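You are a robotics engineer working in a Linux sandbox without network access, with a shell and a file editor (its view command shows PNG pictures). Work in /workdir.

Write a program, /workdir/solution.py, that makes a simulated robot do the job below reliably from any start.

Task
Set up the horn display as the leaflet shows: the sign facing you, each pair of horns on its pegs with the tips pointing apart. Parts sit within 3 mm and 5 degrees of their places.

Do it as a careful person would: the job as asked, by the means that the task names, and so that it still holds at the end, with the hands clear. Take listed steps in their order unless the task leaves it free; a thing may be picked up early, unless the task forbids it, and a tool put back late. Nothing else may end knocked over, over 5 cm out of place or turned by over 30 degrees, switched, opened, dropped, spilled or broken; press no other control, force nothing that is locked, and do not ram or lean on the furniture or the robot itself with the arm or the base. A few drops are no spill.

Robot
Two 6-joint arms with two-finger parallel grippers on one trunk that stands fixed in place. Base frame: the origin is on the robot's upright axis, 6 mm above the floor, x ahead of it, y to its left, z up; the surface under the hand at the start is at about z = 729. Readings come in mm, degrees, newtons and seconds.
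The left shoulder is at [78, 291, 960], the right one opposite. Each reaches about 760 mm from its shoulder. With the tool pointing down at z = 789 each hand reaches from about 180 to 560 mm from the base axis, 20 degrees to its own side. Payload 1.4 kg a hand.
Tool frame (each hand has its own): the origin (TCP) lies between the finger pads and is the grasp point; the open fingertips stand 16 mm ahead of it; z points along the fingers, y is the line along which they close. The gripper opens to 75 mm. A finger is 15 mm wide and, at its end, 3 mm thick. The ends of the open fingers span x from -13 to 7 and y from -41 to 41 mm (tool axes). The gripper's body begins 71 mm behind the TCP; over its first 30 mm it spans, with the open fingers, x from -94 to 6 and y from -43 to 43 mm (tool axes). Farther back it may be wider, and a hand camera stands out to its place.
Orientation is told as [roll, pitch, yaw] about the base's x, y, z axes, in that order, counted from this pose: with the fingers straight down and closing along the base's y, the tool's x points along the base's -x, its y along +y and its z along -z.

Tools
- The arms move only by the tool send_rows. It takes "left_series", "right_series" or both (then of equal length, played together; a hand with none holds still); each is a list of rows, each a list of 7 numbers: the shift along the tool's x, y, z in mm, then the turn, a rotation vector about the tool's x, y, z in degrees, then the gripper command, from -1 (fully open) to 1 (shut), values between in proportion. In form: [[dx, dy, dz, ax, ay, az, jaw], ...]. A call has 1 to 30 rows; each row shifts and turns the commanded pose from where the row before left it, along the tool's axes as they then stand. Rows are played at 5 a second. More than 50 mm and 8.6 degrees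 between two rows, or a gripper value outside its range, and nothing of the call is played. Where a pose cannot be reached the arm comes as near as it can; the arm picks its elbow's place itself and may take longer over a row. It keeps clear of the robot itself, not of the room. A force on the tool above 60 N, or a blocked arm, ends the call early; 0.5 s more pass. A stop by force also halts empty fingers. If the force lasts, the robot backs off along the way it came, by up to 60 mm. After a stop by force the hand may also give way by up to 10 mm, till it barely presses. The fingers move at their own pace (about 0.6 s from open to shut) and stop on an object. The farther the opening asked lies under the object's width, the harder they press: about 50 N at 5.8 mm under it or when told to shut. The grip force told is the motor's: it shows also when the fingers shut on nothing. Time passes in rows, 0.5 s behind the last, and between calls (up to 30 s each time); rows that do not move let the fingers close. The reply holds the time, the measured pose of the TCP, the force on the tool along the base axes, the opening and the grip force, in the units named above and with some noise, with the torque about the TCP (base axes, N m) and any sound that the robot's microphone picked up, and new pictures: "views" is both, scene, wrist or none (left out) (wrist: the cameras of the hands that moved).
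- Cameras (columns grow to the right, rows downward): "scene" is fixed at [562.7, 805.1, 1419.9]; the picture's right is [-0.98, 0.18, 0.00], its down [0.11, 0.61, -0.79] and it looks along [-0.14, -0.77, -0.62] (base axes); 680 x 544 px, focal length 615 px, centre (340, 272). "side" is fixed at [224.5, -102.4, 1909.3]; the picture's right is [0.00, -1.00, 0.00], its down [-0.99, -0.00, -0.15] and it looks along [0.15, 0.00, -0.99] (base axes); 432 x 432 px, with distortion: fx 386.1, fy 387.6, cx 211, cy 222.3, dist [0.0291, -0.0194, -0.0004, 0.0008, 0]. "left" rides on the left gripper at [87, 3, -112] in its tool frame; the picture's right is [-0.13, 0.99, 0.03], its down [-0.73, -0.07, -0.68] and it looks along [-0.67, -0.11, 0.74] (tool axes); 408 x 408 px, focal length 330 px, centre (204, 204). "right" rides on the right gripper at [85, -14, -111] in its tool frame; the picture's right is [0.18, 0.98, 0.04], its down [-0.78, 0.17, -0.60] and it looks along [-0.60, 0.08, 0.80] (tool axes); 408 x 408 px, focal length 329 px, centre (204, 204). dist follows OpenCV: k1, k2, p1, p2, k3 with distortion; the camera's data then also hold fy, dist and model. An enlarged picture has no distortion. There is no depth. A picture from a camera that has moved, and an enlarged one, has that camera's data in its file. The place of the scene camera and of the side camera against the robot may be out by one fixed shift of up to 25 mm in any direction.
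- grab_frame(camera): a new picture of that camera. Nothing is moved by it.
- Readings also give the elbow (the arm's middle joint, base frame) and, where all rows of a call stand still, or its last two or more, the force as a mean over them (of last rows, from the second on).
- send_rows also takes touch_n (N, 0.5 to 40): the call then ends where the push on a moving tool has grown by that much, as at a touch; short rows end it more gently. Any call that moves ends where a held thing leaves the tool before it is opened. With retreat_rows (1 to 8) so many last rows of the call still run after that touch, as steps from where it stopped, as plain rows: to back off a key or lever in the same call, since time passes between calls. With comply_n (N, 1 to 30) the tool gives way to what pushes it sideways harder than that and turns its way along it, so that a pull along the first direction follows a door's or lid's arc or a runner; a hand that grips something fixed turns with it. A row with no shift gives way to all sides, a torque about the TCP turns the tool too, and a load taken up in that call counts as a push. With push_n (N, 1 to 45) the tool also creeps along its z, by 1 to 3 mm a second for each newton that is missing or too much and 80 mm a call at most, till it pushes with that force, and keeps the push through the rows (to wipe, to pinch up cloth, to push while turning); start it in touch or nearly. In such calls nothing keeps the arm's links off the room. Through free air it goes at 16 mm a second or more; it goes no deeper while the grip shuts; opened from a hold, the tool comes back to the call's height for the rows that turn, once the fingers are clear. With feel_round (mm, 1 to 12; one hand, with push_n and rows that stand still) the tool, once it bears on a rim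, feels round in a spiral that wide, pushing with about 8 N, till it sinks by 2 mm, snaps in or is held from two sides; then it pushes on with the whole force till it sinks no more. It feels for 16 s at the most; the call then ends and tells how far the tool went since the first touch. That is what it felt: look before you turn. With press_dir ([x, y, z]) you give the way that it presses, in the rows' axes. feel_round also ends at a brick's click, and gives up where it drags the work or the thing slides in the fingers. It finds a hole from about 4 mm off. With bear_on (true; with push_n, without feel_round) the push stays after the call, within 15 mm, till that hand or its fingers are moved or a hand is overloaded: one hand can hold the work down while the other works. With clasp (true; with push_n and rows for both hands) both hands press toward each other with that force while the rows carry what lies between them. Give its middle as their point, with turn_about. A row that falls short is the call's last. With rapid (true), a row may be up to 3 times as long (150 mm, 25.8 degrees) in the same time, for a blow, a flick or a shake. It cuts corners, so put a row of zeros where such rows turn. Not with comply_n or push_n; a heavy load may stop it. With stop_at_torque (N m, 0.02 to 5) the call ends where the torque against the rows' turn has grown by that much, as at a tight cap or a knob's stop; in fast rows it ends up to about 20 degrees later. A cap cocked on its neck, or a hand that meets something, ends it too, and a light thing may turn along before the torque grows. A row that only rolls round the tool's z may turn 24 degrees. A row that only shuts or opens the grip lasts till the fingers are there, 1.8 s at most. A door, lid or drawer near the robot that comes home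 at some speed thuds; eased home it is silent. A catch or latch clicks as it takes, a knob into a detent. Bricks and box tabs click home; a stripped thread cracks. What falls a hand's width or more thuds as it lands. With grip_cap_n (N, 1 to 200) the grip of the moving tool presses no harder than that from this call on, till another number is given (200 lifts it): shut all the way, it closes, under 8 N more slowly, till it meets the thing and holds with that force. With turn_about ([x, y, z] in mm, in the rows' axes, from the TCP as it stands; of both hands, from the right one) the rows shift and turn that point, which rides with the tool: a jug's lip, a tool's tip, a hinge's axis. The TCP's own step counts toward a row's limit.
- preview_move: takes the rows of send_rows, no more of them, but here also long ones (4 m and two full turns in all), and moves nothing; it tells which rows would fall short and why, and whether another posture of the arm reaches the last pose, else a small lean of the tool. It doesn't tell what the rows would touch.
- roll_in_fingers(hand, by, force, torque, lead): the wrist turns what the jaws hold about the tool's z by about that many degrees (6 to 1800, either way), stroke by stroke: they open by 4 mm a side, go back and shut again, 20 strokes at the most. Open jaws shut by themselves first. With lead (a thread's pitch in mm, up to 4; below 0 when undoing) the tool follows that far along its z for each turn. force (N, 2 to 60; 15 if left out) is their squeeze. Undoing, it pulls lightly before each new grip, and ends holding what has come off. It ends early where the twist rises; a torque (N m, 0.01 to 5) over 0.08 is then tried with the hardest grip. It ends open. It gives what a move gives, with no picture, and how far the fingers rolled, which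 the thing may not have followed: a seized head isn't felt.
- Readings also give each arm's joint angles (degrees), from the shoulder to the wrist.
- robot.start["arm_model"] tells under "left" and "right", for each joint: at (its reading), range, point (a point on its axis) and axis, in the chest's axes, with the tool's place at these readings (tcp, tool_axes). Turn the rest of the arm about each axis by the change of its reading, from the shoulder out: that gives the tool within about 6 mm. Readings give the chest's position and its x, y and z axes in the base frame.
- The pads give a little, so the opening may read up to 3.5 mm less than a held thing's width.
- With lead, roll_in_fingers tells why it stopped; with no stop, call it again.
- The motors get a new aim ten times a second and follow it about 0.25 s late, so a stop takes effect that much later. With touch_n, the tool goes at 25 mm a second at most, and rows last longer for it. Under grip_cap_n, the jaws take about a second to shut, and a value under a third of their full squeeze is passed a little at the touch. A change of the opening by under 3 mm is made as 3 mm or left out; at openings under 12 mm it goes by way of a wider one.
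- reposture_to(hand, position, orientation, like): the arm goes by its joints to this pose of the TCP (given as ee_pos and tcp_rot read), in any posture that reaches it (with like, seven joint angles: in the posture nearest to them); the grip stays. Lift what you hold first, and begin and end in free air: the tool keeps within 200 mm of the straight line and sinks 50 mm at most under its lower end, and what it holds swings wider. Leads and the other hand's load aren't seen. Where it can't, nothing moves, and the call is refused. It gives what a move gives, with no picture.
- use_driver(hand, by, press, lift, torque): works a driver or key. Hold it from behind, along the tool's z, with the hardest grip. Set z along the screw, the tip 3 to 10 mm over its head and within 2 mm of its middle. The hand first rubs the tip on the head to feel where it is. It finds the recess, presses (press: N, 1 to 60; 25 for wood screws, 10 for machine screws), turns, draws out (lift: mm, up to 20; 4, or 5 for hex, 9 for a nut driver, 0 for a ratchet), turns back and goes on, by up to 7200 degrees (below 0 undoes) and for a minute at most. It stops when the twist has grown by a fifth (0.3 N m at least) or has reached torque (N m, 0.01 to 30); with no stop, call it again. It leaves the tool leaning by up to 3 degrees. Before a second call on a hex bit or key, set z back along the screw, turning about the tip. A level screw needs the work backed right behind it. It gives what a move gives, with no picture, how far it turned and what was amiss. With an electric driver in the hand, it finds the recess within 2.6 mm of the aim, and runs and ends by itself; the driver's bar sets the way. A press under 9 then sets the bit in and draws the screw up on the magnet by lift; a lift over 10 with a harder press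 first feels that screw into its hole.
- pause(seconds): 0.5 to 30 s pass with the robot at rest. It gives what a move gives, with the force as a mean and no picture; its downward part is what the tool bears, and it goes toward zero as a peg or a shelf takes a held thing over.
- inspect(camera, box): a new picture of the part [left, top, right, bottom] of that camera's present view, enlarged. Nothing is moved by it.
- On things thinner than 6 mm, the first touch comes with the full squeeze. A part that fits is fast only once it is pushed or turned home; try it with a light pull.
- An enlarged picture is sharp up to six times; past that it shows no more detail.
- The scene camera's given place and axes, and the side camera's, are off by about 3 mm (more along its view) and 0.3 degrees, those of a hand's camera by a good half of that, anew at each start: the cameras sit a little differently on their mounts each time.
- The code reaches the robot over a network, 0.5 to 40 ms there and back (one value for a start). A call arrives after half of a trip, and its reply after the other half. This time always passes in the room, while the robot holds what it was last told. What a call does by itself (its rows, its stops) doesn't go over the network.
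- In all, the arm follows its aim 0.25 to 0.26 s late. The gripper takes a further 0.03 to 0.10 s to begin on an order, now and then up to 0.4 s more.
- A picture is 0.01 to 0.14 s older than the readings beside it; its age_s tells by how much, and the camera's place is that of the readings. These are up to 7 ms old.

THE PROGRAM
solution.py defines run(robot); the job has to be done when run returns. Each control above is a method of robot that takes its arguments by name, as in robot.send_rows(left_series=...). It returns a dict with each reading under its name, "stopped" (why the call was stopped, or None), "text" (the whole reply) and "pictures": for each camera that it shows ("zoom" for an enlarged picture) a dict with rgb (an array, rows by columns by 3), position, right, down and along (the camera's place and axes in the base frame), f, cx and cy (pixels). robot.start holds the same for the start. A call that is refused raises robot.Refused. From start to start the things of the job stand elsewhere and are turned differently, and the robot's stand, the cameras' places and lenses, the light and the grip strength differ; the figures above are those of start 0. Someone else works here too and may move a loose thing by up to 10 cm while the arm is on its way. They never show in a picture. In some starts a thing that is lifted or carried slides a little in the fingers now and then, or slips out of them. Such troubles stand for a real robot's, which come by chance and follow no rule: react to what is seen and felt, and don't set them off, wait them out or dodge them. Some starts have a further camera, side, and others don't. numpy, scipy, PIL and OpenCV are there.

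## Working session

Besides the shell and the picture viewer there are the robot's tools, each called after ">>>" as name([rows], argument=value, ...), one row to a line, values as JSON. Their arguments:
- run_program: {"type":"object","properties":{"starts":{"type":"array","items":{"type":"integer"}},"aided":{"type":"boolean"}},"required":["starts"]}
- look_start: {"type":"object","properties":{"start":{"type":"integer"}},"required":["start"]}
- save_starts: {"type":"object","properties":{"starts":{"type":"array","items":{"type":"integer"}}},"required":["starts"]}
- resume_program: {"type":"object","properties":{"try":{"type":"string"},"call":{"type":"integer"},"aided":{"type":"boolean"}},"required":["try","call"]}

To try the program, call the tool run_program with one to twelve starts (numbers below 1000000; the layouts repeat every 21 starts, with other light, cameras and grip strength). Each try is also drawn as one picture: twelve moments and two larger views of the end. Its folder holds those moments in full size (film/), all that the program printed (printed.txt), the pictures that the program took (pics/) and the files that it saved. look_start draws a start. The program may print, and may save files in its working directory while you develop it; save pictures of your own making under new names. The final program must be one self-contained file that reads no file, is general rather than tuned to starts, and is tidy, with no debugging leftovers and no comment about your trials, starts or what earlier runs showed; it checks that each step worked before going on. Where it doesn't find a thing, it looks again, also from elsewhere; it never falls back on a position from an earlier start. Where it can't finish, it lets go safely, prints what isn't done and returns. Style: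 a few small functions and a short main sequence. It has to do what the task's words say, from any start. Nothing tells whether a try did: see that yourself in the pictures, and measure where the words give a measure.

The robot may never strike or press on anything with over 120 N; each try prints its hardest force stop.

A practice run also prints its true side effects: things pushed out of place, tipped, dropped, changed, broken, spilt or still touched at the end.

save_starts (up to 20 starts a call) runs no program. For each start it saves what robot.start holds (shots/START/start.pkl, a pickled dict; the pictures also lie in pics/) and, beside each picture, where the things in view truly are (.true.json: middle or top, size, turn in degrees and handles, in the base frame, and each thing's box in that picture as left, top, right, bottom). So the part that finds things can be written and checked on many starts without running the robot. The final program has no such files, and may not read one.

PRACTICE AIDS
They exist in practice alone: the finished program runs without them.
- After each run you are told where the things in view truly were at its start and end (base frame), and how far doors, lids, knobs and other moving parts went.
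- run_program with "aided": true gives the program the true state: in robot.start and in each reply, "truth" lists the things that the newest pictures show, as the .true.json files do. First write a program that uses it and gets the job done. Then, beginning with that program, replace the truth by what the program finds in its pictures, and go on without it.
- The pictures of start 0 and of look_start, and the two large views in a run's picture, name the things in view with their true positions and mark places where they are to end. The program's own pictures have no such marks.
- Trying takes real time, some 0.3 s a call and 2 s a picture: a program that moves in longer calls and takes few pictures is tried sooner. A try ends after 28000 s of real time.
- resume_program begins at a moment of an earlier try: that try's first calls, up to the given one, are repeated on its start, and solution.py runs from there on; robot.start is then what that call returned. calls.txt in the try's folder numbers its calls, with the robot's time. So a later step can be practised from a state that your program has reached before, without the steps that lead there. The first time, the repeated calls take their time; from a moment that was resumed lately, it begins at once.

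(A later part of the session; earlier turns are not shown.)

```bash
cd /workdir && bash build.sh && python lint.py solution.py | grep -v UNDEF; cat src/head.py src/main.py src/act.py
```

```text
2586 solution.py
BIG adjust 31
BIG all_grips 35
BIG measure 38
243 functions
"""Sets up the horn display: two sides, two shelves, the sign and twelve horns.

The parts are found and measured by fitting the edges of their models to pictures. The arms first learn how they err by
looking at the display's base from many sides. Each part is then taken, regripped if need be, and worked into its joints
under the cameras' watch. It counts as mounted once it is seen in its place; after a failed step it is looked for anew.
Lengths are in mm, angles in degrees, and poses are 4 x 4 matrices.
"""
import collections
import contextlib
import functools
import itertools

import cv2
import numpy as np
from scipy import ndimage, optimize
from scipy.interpolate import CubicSpline
from scipy.spatial import ConvexHull
from scipy.spatial.transform import Rotation


# ---------------------------------------------------------------- the job
Place = collections.namedtuple("Place", "name kind colour poses")


def places(cell, colours):
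    """Where the parts belong on the base, in the leaflet's order."""
    def at(x, y, z, *headings):
        return pose(np.array([x, y, z]) * cell.scale, rot(np.outer(headings, Z)))

    levels = (0, STEP_Z[0] + SHELF_THICK, STEP_Z[1] + SHELF_THICK)
    found = [Place(f"{name} side", "side", "", at(SLOT_X, y, 0, 0))
             for name, y in (("left", SLOT_Y), ("right", -SLOT_Y))]
    found += [Place(f"{name} shelf", "shelf", "", at(ROW_X[row], 0, levels[row], 0, 180))
              for name, row in (("lower", 1), ("upper", 2))]
    found += [Place("sign", "sign", "", at(SLOT_X + NOTCH_X, 0, NOTCH_Z - SIGN_CUT, 0))]
    for row, peg in itertools.product((2, 1, 0), (0, 3, 1, 2)):
        colour = colours[2 * row + peg // 2]
        found.append(Place(f"{('left', 'right')[peg % 2]} {colour} horn", "horn", colour,
                           at(ROW_X[row], PEG_Y[peg], levels[row], (90, -90)[peg % 2])))
    return found


def occupant(cell, place):
    """The mounted part that sits in a place, if there is one."""
    poses = cell.base.T @ place.poses
    return next((thing for thing in cell.mounted if thing.kind == place.kind and sits(thing, poses)), None)


def recover(cell, thing):
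    """After a failed step: free the hands, and find out where the base and the thing are now."""
    for arm in cell.arms:
        cell.mishaps.append(arm.tool.T)
        with contextlib.suppress(Trouble):
            arm.set_jaw(arm.jaw)
        with contextlib.suppress(Trouble):
            if arm.held and arm.opening > 3:
                follow_taper(arm)
                ease(arm, reachable(cell, arm, pose(15 * Z) @ arm.tool.T))
                if arm.doubts and arm.held.kind != "horn" and arm.held.parent is arm.tool:
                    find_in_hand(cell, arm)
            elif arm.jaw == 0 or clearance(carried(arm.tool.T, np.zeros((1, 4))), [thing]) < 20:
                let_go(cell, arm, SPARE[thing.kind])
    follow_base(cell)
    if thing in cell.things and not thing.parent and (thing.kind == "horn" or audit(cell, [thing])[0] < CREDIBLE):
        look_for(cell, thing, 110)


def choose(cell, place, begun):
    """The part for a place and the next move with it; a board that has been begun with comes first."""
    for look in range(2):
        things = [arm.held for arm in cell.arms if arm.held]
        things = things or [thing for thing in cell.loose(place.kind) if thing.colour == place.colour]
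        goal = cell.base.T @ place.poses
        things = [thing for thing in things if norm(thing.world[:3, 3] - goal[0, :3, 3]) < 20] or things
        if things:
            return min(((thing, plan(cell, thing, goal)) for thing in things),
                       key=lambda pair: pair[1].cost - 30 * (pair[0] is begun and place.kind != "horn"))
        if not look:
            find_again(cell, place.kind)
    return None, NO_MOVE


def fill(cell, place):
    """Bring a fitting part to its place, move by move, and recover from those that fail."""
    thing, patience = None, 12
    while patience > 0 and not occupant(cell, place):
        patience -= 1
        with contextlib.suppress(Trouble):
            thing, move = choose(cell, place, thing)
            if not thing:
                break
            try:
                carry_out(cell, thing, move)
            except Trouble as trouble:
                log('TROUBLE', trouble)
                print(f"At the {place.name}: {trouble}.")
                patience -= 0 if move.arm else 3
                recover(cell, thing)
    put_away(cell)


def put_away(cell):
    """Set down on the bench whatever a hand still holds."""
    for arm in cell.arms * 3:
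        if arm.held:
            thing, grips = arm.held, grip_list([inv(arm.held.T)], [arm.opening], [0])
            stances = [poses for poses, _ in stances_of(thing.kind, thing.shape)]
            stances.append(resting(thing.shape, thing.world[None, :3, :3]))
            move = cheapest(dearer(plan_set_down(cell, thing, arm, grips, arm, grips, poses), 9 * rank)
                            for rank, poses in enumerate(stances))
            with contextlib.suppress(Trouble):
                carry_out(cell, thing, move)


def check_horns(cell, wanted):
    """Measure the mounted horns once more; those that are out of place count as loose again."""
    for side in (1, -1):
        filled = [(occupant(cell, place), place) for place in wanted
                  if place.kind == "horn" and side * place.poses[0, 1, 3] > 0 and occupant(cell, place)]
        for (horn, place), share in zip(filled, audit(cell, [horn for horn, _ in filled]) if filled else []):
            log('CHECK', place.name, share, offset(cell.base.T @ place.poses[0], horn.T))
            if share < 0.48 or not sits(horn, cell.base.T @ place.poses, 3.1):
                cell.mounted.remove(horn)
            else:
                horn.T = cell.base.T @ place.poses[0]


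def assemble(cell, wanted):
    """Fill the places in their order, then check the horns and mend what is amiss."""
    for _ in range(3):
        for place in wanted:
            fill(cell, place)
            if place.kind != "horn" and not occupant(cell, place):
                break
        check_horns(cell, wanted)
        if all(occupant(cell, place) for place in wanted):
            return


def report(cell, wanted):
    missing = [place.name for place in wanted if not occupant(cell, place)] if wanted else ["the whole display"]
    print(f"Not done: {', '.join(missing)}." if missing else "The display is set up.")


def run(robot):
    """Survey the bench, assemble the display, clear the hands, and tell what is not done."""
    cell, wanted = Cell(robot), []
    try:
        colours = survey(cell)
        wanted = places(cell, colours)
        assemble(cell, wanted)
    except (Trouble, robot.Refused) as trouble:
        print(f"Giving up: {trouble}.")
    put_away(cell)
    rest_both(cell)
    report(cell, wanted)


# ---------------------------------------------------------------- handling the parts
# How high over its seat a part stays if it misses its joints.
RIM = {"side": TENON_DEPTH, "shelf": TAB_HEIGHT, "sign": POST_TOP - NOTCH_Z + SIGN_CUT, "horn": 11.1}
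PRELOAD, ENTERED = 4.5, 2.4
SQUEEZE = {"side": 35, "shelf": 35, "sign": 50, "horn": 20}


def ease(arm, T, pace=3.0, give=6.0, stride=9.0):
    """Go straight to a pose nearby; tells whether the way was free, and takes the push off if it was not."""
    start, lag = arm.tool.T, arm.lag
    way = T[:3, 3] - start[:3, 3]
    stops = between(start, T, np.linspace(0, 1, int(norm(way) / stride) + 2))
    for here, there in zip(stops, stops[1:]):
        arm.slide(arm.tool.T @ inv(here) @ there, pace)
        push = arm.lag - lag
        log('   ease', there[:3, 3] - start[:3, 3], 'push', push, REC.last[arm.hand + '_ft_force'])
        if -push @ unit(way) > give or norm(push) > give + 5:
            arm.slide(pose(0.8 * push) @ arm.tool.T, 3)
            return False
    return True


def settle(arm, T, points=np.zeros((1, 3)), within=0.6):
    """Nudge the tool toward a pose, till some points that ride on it stand over their goals."""
    lag = arm.lag
    for attempt in range(20):
        miss = norm((apply(arm.tool.T, points) - apply(T, points)) * [1, 1, 0.4]).max()
        if max(miss, norm(offset(arm.tool.T, T)[3:]) / 1.5) < within + 0.03 * attempt:
            break
        if norm(arm.lag - lag) > 7:
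            arm.slide(pose(arm.lag - lag) @ arm.tool.T, 3)
            raise Trouble(f"something is in the way of the {arm.hand} hand")
        arm.slide(between(arm.tool.T, T, 0.7), 3)
    log('  settle', attempt, miss, ft(arm))


def within_reach(cell, arm, poses):
    """The poses up to the first for which the arm lacks reach or room."""
    postures, room = arm.reach(poses)
    gaps = arm.gaps(postures, arm.balls(postures, arm.opening), cell.fixtures + cell.other(arm).parts()).min(1)
    fine = (room > min(room[0], 1)) & (gaps > min(gaps[0], 0) - 4)
    return poses[:1 + np.append(fine[1:], False).argmin()]


def reachable(cell, arm, T):
    """The last pose on the straight way to T for which the arm has reach and room."""
    return within_reach(cell, arm, between(arm.tool.T, T, np.linspace(0, 1, 11)))[-1]


def reach_for(cell, arm, thing, grip):
    """Bring the open hand to a thing that stands, lies or is held by the other hand, watching it on the way."""
    opened, sigma = grip.pose @ grip.aside, loose(1, 0.7)
    if thing.kind == "horn":
        sigma = np.r_[1, 1, 0.5, 0.1, 0.1, 1.5] if upright(thing) else loose(1.5, 4)
    arm.set_jaw(grip.width + SPARE[thing.kind], grip_cap_n=SQUEEZE[thing.kind])
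    advance(cell, arm, thing.world @ opened @ pose(-STAND_OFF * Z))
    for back in (22, 0):
        gauge(cell, arm, thing, sigma)
        if not ease(arm, thing.world @ opened @ pose(-back * Z), 6, stride=15):
            raise Trouble(f"something is in the way to the {thing.kind}")
    settle(arm, thing.world @ opened, within=0.9)


def take(cell, arm, thing, grip):
    """Close the hand on a thing, and check by the opening that it is there."""
    reach_for(cell, arm, thing, grip)
    across = np.r_[Y, 0, 0, 0]
    arm.send(offset(grip.aside, np.eye(4)) / 3 * np.repeat([across, 1 - across], 3, 0), grip.width + 1)
    arm.set_jaw(0)
    log('grip', arm.opening, grip.width, offset(thing.world @ grip.pose, arm.tool.T), ft(arm))
    if not grip.width - 4 < arm.opening < grip.width + 5:
        raise Trouble(f"the fingers missed the {thing.kind}")
    thing.attach(arm.tool)
    thing.T = pose(-(thing.T @ grip.pose)[1, 3] * Y) @ thing.T
    arm.held, arm.held_width = thing, arm.opening


def pick(cell, arm, thing, grip):
    """Take a loose thing, lift it, and see how it sits in the fingers."""
    take(cell, arm, thing, grip)
    if not ease(arm, reachable(cell, arm, pose(HOVER[thing.kind][2] * Z) @ arm.tool.T), 4, 11, 14):
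        let_go(cell, arm, SPARE[thing.kind])
        raise Trouble(f"the {thing.kind} is stuck")
    gauge(cell, arm, thing, SLIP)


def carry(cell, arm, T):
    """Take the held thing to a pose, and see shortly before it whether the thing has slid in the fingers."""
    thing, seat = arm.held, arm.held.T
    advance(cell, arm, T @ inv(seat), 4)
    rest(cell, cell.other(arm), arm.reach(T @ inv(seat))[0])
    gauge(cell, arm, thing, SLIP)
    if abs(offset(inv(seat), inv(thing.T))).max() > 5:
        raise Trouble(f"the {thing.kind} has slid in the fingers")
    travel(cell, arm, arm.reach(T @ inv(thing.T))[0])


def let_go(cell, arm, spare):
    """Open the hand by so many mm if it is shut, and draw it back as far as the arm's joints allow."""
    thing, arm.held = arm.held, None
    if thing and thing.parent is arm.tool:
        thing.attach(None)
    if arm.jaw == 0:
        arm.set_jaw(arm.opening + spare)
    arm.slide(reachable(cell, arm, arm.tool.T @ pose(-STAND_OFF * Z)), 8)
    arm.locate(arm.modelled)


def misses(cell, thing, target):
    """How far the thing's two joints are from their seats."""
    return joints(cell, thing.kind, thing.world) - joints(cell, thing.kind, target)


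def plunge(cell, arm, height):
    """Lower the held thing onto a rim that lies so far below it, and press lightly."""
    drops = np.linspace(0, height + PRELOAD, 11)[1:]
    drift = arm.drift(joints(cell, arm.held.kind, arm.held.world).mean(0))
    arm.trace(pose(-np.outer(drops, Z) - np.outer(np.maximum(drops - height, 0), 0.6 * drift)) @ arm.tool.T)


def rub(cell, arm, left, hanging, push):
    """Draw the joints that are hanging on their rim slowly across their seats, in a wavy line."""
    ends, t = joints(cell, arm.held.kind, arm.held.world), np.linspace(0, 1, 31)[1:, None]
    middle, spread, miss = ends.mean(0), ends[1] - ends[0], left[hanging].mean(0) * [1, 1, 0]
    way = -unit(miss)
    shift, swivel = 2 * way - miss, 0 * Z
    if norm(spread) > 100:
        sweeps = (2 * way - left) * hanging[:, None] * [1, 1, 0]
        shift, swivel = sweeps.mean(0), np.degrees(np.cross(spread, sweeps[1] - sweeps[0])) * Z / (spread @ spread)
    shifts = t * (shift + push - PRELOAD * (arm.drift(middle) + Z))
    shifts += 2.2 * np.minimum(8 * t * (1 - t), 1) * np.sin(10 * np.pi * t) * np.cross(Z, way)
    arm.trace(pose(middle + shifts, rot(t * swivel)) @ pose(-middle) @ arm.tool.T)


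def rub_in(cell, arm, target, rim):
    """Lower the held thing, and rub it on the rim of its joints as long as it stays there."""
    lag = arm.lag
    plunge(cell, arm, misses(cell, arm.held, target)[:, 2].mean() - rim)
    for _ in range(3):
        left = misses(cell, arm.held, target)
        log('   rub?', left.ravel(), 'push', arm.lag - lag, REC.last[arm.hand + '_ft_force'])
        if left[:, 2].max() < rim - ENTERED:
            break
        rub(cell, arm, left, left[:, 2] >= max(rim - ENTERED, left[:, 2].max() - 1.5), arm.lag - lag)


def tip_in(cell, arm, target, rim):
    """Set the leaning sign's lower edge into the notches' mouths, draw it against their near walls, and tip it up."""
    sign, ahead, lag = arm.held, cell.base.T[:3, 0], arm.lag
    leans = np.r_[[SIGN_ENTRY] * 3, np.linspace(SIGN_ENTRY, 7, 16)]
    seats = target[:3, 3] + np.outer(rim - (NOTCH_WIDTH - SIGN_THICK) / np.sin(np.radians(leans)), Z)
    press = -arm.drift(seats[0]) - Z
    arm.slide(pose((seats[0] - sign.world[:3, 3]) * Z) @ arm.tool.T, 1.5)
    log('   set in', misses(cell, sign, target).ravel(), 'push', arm.lag - lag)
    for pull in (3, 6, 9):
        arm.slide(pose(seats[0] - sign.world[:3, 3] + arm.lag - lag + press - pull * ahead) @ arm.tool.T, 1)
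        log('   drawn', pull, misses(cell, sign, target).ravel(), 'push', arm.lag - lag)
        if misses(cell, sign, target)[:, 0].max() < 0.5:
            break
    edge, pulls = sign.world[:3, 3], np.interp(leans, (15, SIGN_ENTRY), (0.5, pull - 1))
    aims = seats + arm.lag - lag + np.outer(np.interp(leans, (15, 20), (4, 2.5)), press) - np.outer(pulls, ahead)
    turns = rot(np.outer(SIGN_ENTRY - leans, cell.base.T[:3, 1]))
    arm.trace(within_reach(cell, arm, pose(aims, turns) @ pose(-edge) @ arm.tool.T))


def in_mouth(cell, thing, place, left):
    """Whether the thing's joints, which miss their seats by so much, have passed the rim; a leaning sign sinks less."""
    depth = RIM[thing.kind] * cell.scale - left[:, 2].max()
    if thing.kind == "sign":
        lean = -offset(place, thing.world)[4]
        return depth > np.interp(lean, (9, 14), (ENTERED, 1.5)) and abs(left[:, 0] - 0.7).max() < 1.5
    return depth > ENTERED and norm(left[:, :2]).max() < 2.6


def stand_up(cell, arm, place):
    """Loosen the grip on the sign, which leans in the notches' mouths, and right it with the nearer finger."""
    arm.set_jaw(arm.held_width + 4)
    side, opening = -np.sign(arm.tool.T[:3, 1] @ place[:3, 0]), arm.held_width + SPARE["sign"]
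    tip = inv(place) @ arm.tool.T @ pose((0, side * arm.opening / 2, 16), rot(12 * side * X))
    tip[0, 3] = -SIGN_THICK / 2 - 1
    arm.slide(reachable(cell, arm, place @ tip @ pose((0, -side * opening / 2, -16))), 3, jaw=opening)


def sink(cell, arm, place, seat):
    """Right the held thing in its joints' mouth, and lower it as far as the arm reaches; returns the shortfall."""
    thing = arm.held
    if thing.kind in LEANS:
        pivot = MOUTH[thing.kind] * Z
        righted = thing.world @ pose(pivot, rot(-offset(place, thing.world)[4] * Y)) @ pose(-pivot)
        ease(arm, reachable(cell, arm, righted @ inv(thing.T)), 2)
    log('  righted', offset(place, thing.world), ft(arm))
    if thing.kind == "sign" and offset(place, thing.world)[4] < -2:
        stand_up(cell, arm, place)
        return 0.0
    goal = reachable(cell, arm, pose(-(misses(cell, thing, seat)[:, 2].max() + 1) * Z) @ arm.tool.T)
    ease(arm, goal, 2, 3, 7)
    log('  SHORT', thing.kind, norm(goal[:3, 3] - arm.tool.T[:3, 3]))
    return norm(goal[:3, 3] - arm.tool.T[:3, 3])


def insert(cell, arm, place, seat, target):
    """Work the held thing into its joints, measuring anew each time it stays on their rim or is held up."""
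    thing = arm.held
    rim = felt = RIM[thing.kind] * cell.scale
    for attempt in range(7):
        ease(arm, pose((rim + 4) * Z) @ target @ inv(thing.T))
        if attempt in (2, 5):
            keep_in_sight(cell, arm, target, anew=True)
        gauge(cell, arm, thing, SLIP / 2, target)
        if thing.kind == "sign":
            work_in, lead, within, felt = tip_in, 2.2 * cell.base.T[:3, 0] + 2 * Z, 1.0, rim
        else:
            scatter = np.r_[cell.random.normal(0, 0.7, 2), 0] * (attempt > 1)
            work_in, lead, within = rub_in, scatter - 0.7 * arm.drift(thing.world[:3, 3]), 0.6
        settle(arm, pose((rim + 2) * Z + lead) @ target @ inv(thing.T), joints(cell, thing.kind, thing.T), within)
        lag = arm.lag
        work_in(cell, arm, target, felt)
        gauge(cell, arm, thing, SLIP / 2, target)
        left = misses(cell, thing, target)
        log('  PLUNGED', attempt, left.ravel(), 'rim', rim, 'push', arm.lag - lag, 'drift', arm.drift(thing.world[:3, 3])[:2], ft(arm))
        if in_mouth(cell, thing, place, left @ place[:3, :3] + (rim - felt) * Z):
            arm.slide(pose((arm.lag - lag) * [1, 1, 0]) @ arm.tool.T, 3)
            mouth = arm.tool.T
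            if sink(cell, arm, place, seat) < (8 if thing.kind == "sign" else 4.5) + 0.6 * attempt:
                return
            felt = np.clip(misses(cell, thing, seat)[:, 2].max(), rim - 5, rim)
            arm.slide(mouth, 3)
        arm.slide(pose(arm.lag - lag + (rim + 2 - left[:, 2].min()) * Z) @ arm.tool.T, 3)
    raise Trouble(f"the {thing.kind} did not go into its joints")


def confirm(cell, thing, place, expected):
    """See how a thing sits that has been left at its place, and count it as mounted if it is home."""
    thing.T = expected
    share, = audit(cell, [thing])
    log('  AUDIT', share, offset(place, thing.T))
    if share < CREDIBLE:
        raise Trouble(f"the {thing.kind} is not in its place")
    if sits(thing, place, 2.1 if thing.kind == "horn" else 2.5):
        thing.T = place
        cell.mounted.append(thing)


def release(cell, arm, place, expected):
    """Let go of the thing at its place and check it; the grip on a horn is kept in mind for a correction."""
    thing, tool = arm.held, arm.tool.T
    let_go(cell, arm, SPARE[thing.kind])
    confirm(cell, thing, place, expected)
    if thing.kind == "horn":
        cell.last_grips = {thing: [grip_list([inv(thing.T) @ tool], [arm.held_width], [-2])]}


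def mount(cell, arm, place, tilt):
    """Put the held thing in its place, as far home as the arm can follow it.

    The sign goes in off to one side, so that the notches guide its lower edge and not its cuts.
    """
    thing, seat = arm.held, place
    if thing.kind == "sign":
        side = min((1, -1), key=lambda side: norm(apply(place, side * SLOT_Y * Y) - list(SHOULDER.values())).min())
        seat, tilt = place @ pose((0, 7 * side, SIGN_CUT * cell.scale)), turn(-SIGN_ENTRY * Y)
    target = pose((place - seat)[2, 3] * Z) @ seat @ tilt
    carry(cell, arm, pose(cell.base.T[:3, :3] @ HOVER[thing.kind]) @ target)
    if thing.kind != "horn":
        keep_in_sight(cell, arm, target)
    gauge(cell, arm, thing, SLIP, target)
    insert(cell, arm, place, seat, target)
    release(cell, arm, place, seat)


def nudge(cell, arm, sign, grip, place):
    """Push the sign along the notches till its cuts drop over the posts, which sway along for some mm."""
    reach_for(cell, arm, sign, grip)
    beside, inward = arm.tool.T, -np.sign(grip.pose[1, 3])
    length = norm(grip.aside[:3, 3]) - inward * offset(place, sign.T)[1] + min(4 + 2 * cell.nudges, 10)
    cell.nudges += 1
    log('  nudge', offset(place, sign.T)[1], length, ft(arm))
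    arm.slide(reachable(cell, arm, pose(length * (inward * place[:3, 1] - 0.3 * Z)) @ beside), 1.2)
    log('  nudged', offset(place, arm.tool.T)[:3] - offset(place, beside)[:3], ft(arm))
    arm.slide(beside, 4)
    let_go(cell, arm, 0)
    confirm(cell, sign, place, place)


def turn_on_peg(cell, arm, horn, grip, place):
    """Turn a horn that sits on its peg till its tip points the right way."""
    angle = wrap(heading(place) - heading(horn.T))
    take(cell, arm, horn, grip)
    arm.slide(horn.world @ turn(angle * Z) @ inv(horn.T), 3)
    release(cell, arm, place, place)


def hand_over(cell, giver, target, grip):
    """Hold the thing out at a pose, and let the other hand take it."""
    thing, taker = giver.held, cell.other(giver)
    carry(cell, giver, target)
    take(cell, taker, thing, grip)
    let_go(cell, giver, SPARE[thing.kind])
    gauge(cell, taker, thing, SLIP)


def set_down(cell, arm, spot, tilt):
    """Set the held thing on the bench, and let go when it bears on it."""
    thing, target = arm.held, spot @ tilt
    hover = pose(HOVER[thing.kind][2] * Z) @ target
    if arm.doubts < 2:
        carry(cell, arm, hover)
    else:
        travel(cell, arm, arm.reach(hover @ inv(thing.T))[0])
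    ease(arm, pose(5 * Z) @ target @ inv(thing.T), 4)
    ease(arm, pose(-12 * Z) @ arm.tool.T, 2, 2.2, 2)
    log('  down', offset(target, thing.world))
    let_go(cell, arm, 2 * SPARE[thing.kind])
    thing.T = spot


def carry_out(cell, thing, move):
    """Make a planned move with a thing."""
    if not move.arm:
        raise Trouble(f"no way was found to handle the {thing.kind}")
    log('==', move.how, move.cost, move.arm.hand, thing.kind, thing.colour, move.grip.pose[:3, 3], 10 * move.grip.pose[:3, 2], rotvec(move.grip.tilt))
    if move.how == "mount" and thing.kind == "horn" and not thing.parent and sits(thing, move.target, 25):
        return turn_on_peg(cell, move.arm, thing, move.grip, move.target)
    if move.how == "nudge":
        return nudge(cell, move.arm, thing, move.grip, move.target)
    if not move.arm.held:
        pick(cell, move.arm, thing, move.grip)
    if move.how == "mount":
        mount(cell, move.arm, move.target, move.grip.tilt)
    elif move.how == "hand over":
        hand_over(cell, move.arm, move.target, move.next_grip)
    else:
        set_down(cell, move.arm, move.target, move.grip.tilt)
        look_for(cell, thing, 20)
```

```bash
cd /workdir && grep -n -i -E 'log\(|show\(|REC\b|truth|pickle|open\(|imwrite|\.save|start [0-9]|run [0-9]|trial|debug|TODO|ft\(' solution.py; python lint.py solution.py | head -30; grep -n 'print(' solution.py; ls STOP 2>/dev/null; df -h . | tail -1; free -m
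```

```text
407:    return norm(ndimage.gaussian_filter1d(np.log(rows + 25) @ CONTRAST, 0.9, axis=1, order=1))
585:    image = cv2.GaussianBlur(np.log(view.rgb + np.float32(25)) @ CONTRAST, (0, 0), 0.9)
589:    strength = power / (power + 7 * np.exp(cv2.blur(np.log(power + 2e-6), (41, 41))))
848:    def drift(self, point):
1040:            trial = [self.hazard(before, q), self.hazard(q, after)] if room > 3 else [np.inf]
1041:            if sum(trial) < min(sum(hazards[i - 1:i + 1]), 1e5):
1042:                stops[i], hazards[i - 1:i + 1] = q, trial
1121:    trials = [Frame(T, shape) for T in guesses]
1122:    marks = [fit(views, [trial], {trial: sigma}, scene)[0] for trial in trials]
1124:    return (trials[np.argmax(shares)].T, max(shares)) if trials else (None, 0.0)
1515:    trials = [Frame(inv(tool) @ T, thing.shape, Frame(tool)) for T in guesses]
1516:    for trial in trials:
1517:        fit(views, [trial], {trial.parent: FAR_SLIP / 2}, cell.others(thing), 12, 1.0)
1518:    thing.T = inv(tool) @ max(trials, key=lambda trial: agreement(views, trial, cell.others(thing))).world
1575:            own, grey = (np.log(np.median(view.sample(view.project(group)), 0) + 6.0) for group in groups)
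1582:    errors = (np.reshape(tints, (-1, 1, 3)) - np.log([COLOURS[name] for name in names]).reshape(-1, 3)) @ CONTRAST
1590:    return tint(cell, nearest_views(cell, views, horn), horn, body, around) + np.log(MAT_GREY)
1624:        shades = np.log(view.sample(view.project(patches[near])) + 10.0) @ CONTRAST
1688:    return np.rec.fromarrays([poses, *[np.broadcast_to(np.eye(4), np.shape(poses))] * 2, widths, costs], GRIP)
2037:    usual, trials, plain = len(guesses), [], not boards or thing.kind == "horn" and not holder
2042:        if len(trials) > usual + 2:
2045:            fit(own, boards if trials else [thing, *boards], {pivot: 3 * free[pivot]}, scene, 40)
2047:        fit(views, matched, guess, scene, 80 if trials else 24, len(trials) >= usual)
2048:        marks = fit(views, [thing, *boards], {**free, seat: np.minimum(guess[seat] / 3, 2)}, scene, 8 if trials else 1)
2050:        trials.append((merit - 0.05 * (len(trials) >= usual), marks[0, 0], {frame: frame.T for frame in start}))
2051:        _, share, best = max(trials, key=lambda trial: trial[0])
2052:        if share > (0.67 if len(trials) > usual else 0.74 if plain else 1):
2244:    drift = arm.drift(joints(cell, arm.held.kind, arm.held.world).mean(0))
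2257:    shifts = t * (shift + push - PRELOAD * (arm.drift(middle) + Z))
2278:    press = -arm.drift(seats[0]) - Z
2336:            work_in, lead, within = rub_in, scatter - 0.7 * arm.drift(thing.world[:3, 3]), 0.6
UNDEF? adjust unpack
BIG adjust 31
BIG all_grips 35
BIG measure 38
UNDEF? places at
UNDEF? fill trouble
UNDEF? run trouble
UNDEF? send refusal
243 functions
1484:    print(f"Not found: {missing} of the {kind} parts.")
2527:                print(f"At the {place.name}: {trouble}.")
2572:    print(f"Not done: {', '.join(missing)}." if missing else "The display is set up.")
2583:        print(f"Giving up: {trouble}.")
/dev/vda        252G   17G   65G  21% /
               total        used        free      shared  buff/cache   available
Mem:            3983         440        3498          13         331        3543
Swap:              0           0           0
```

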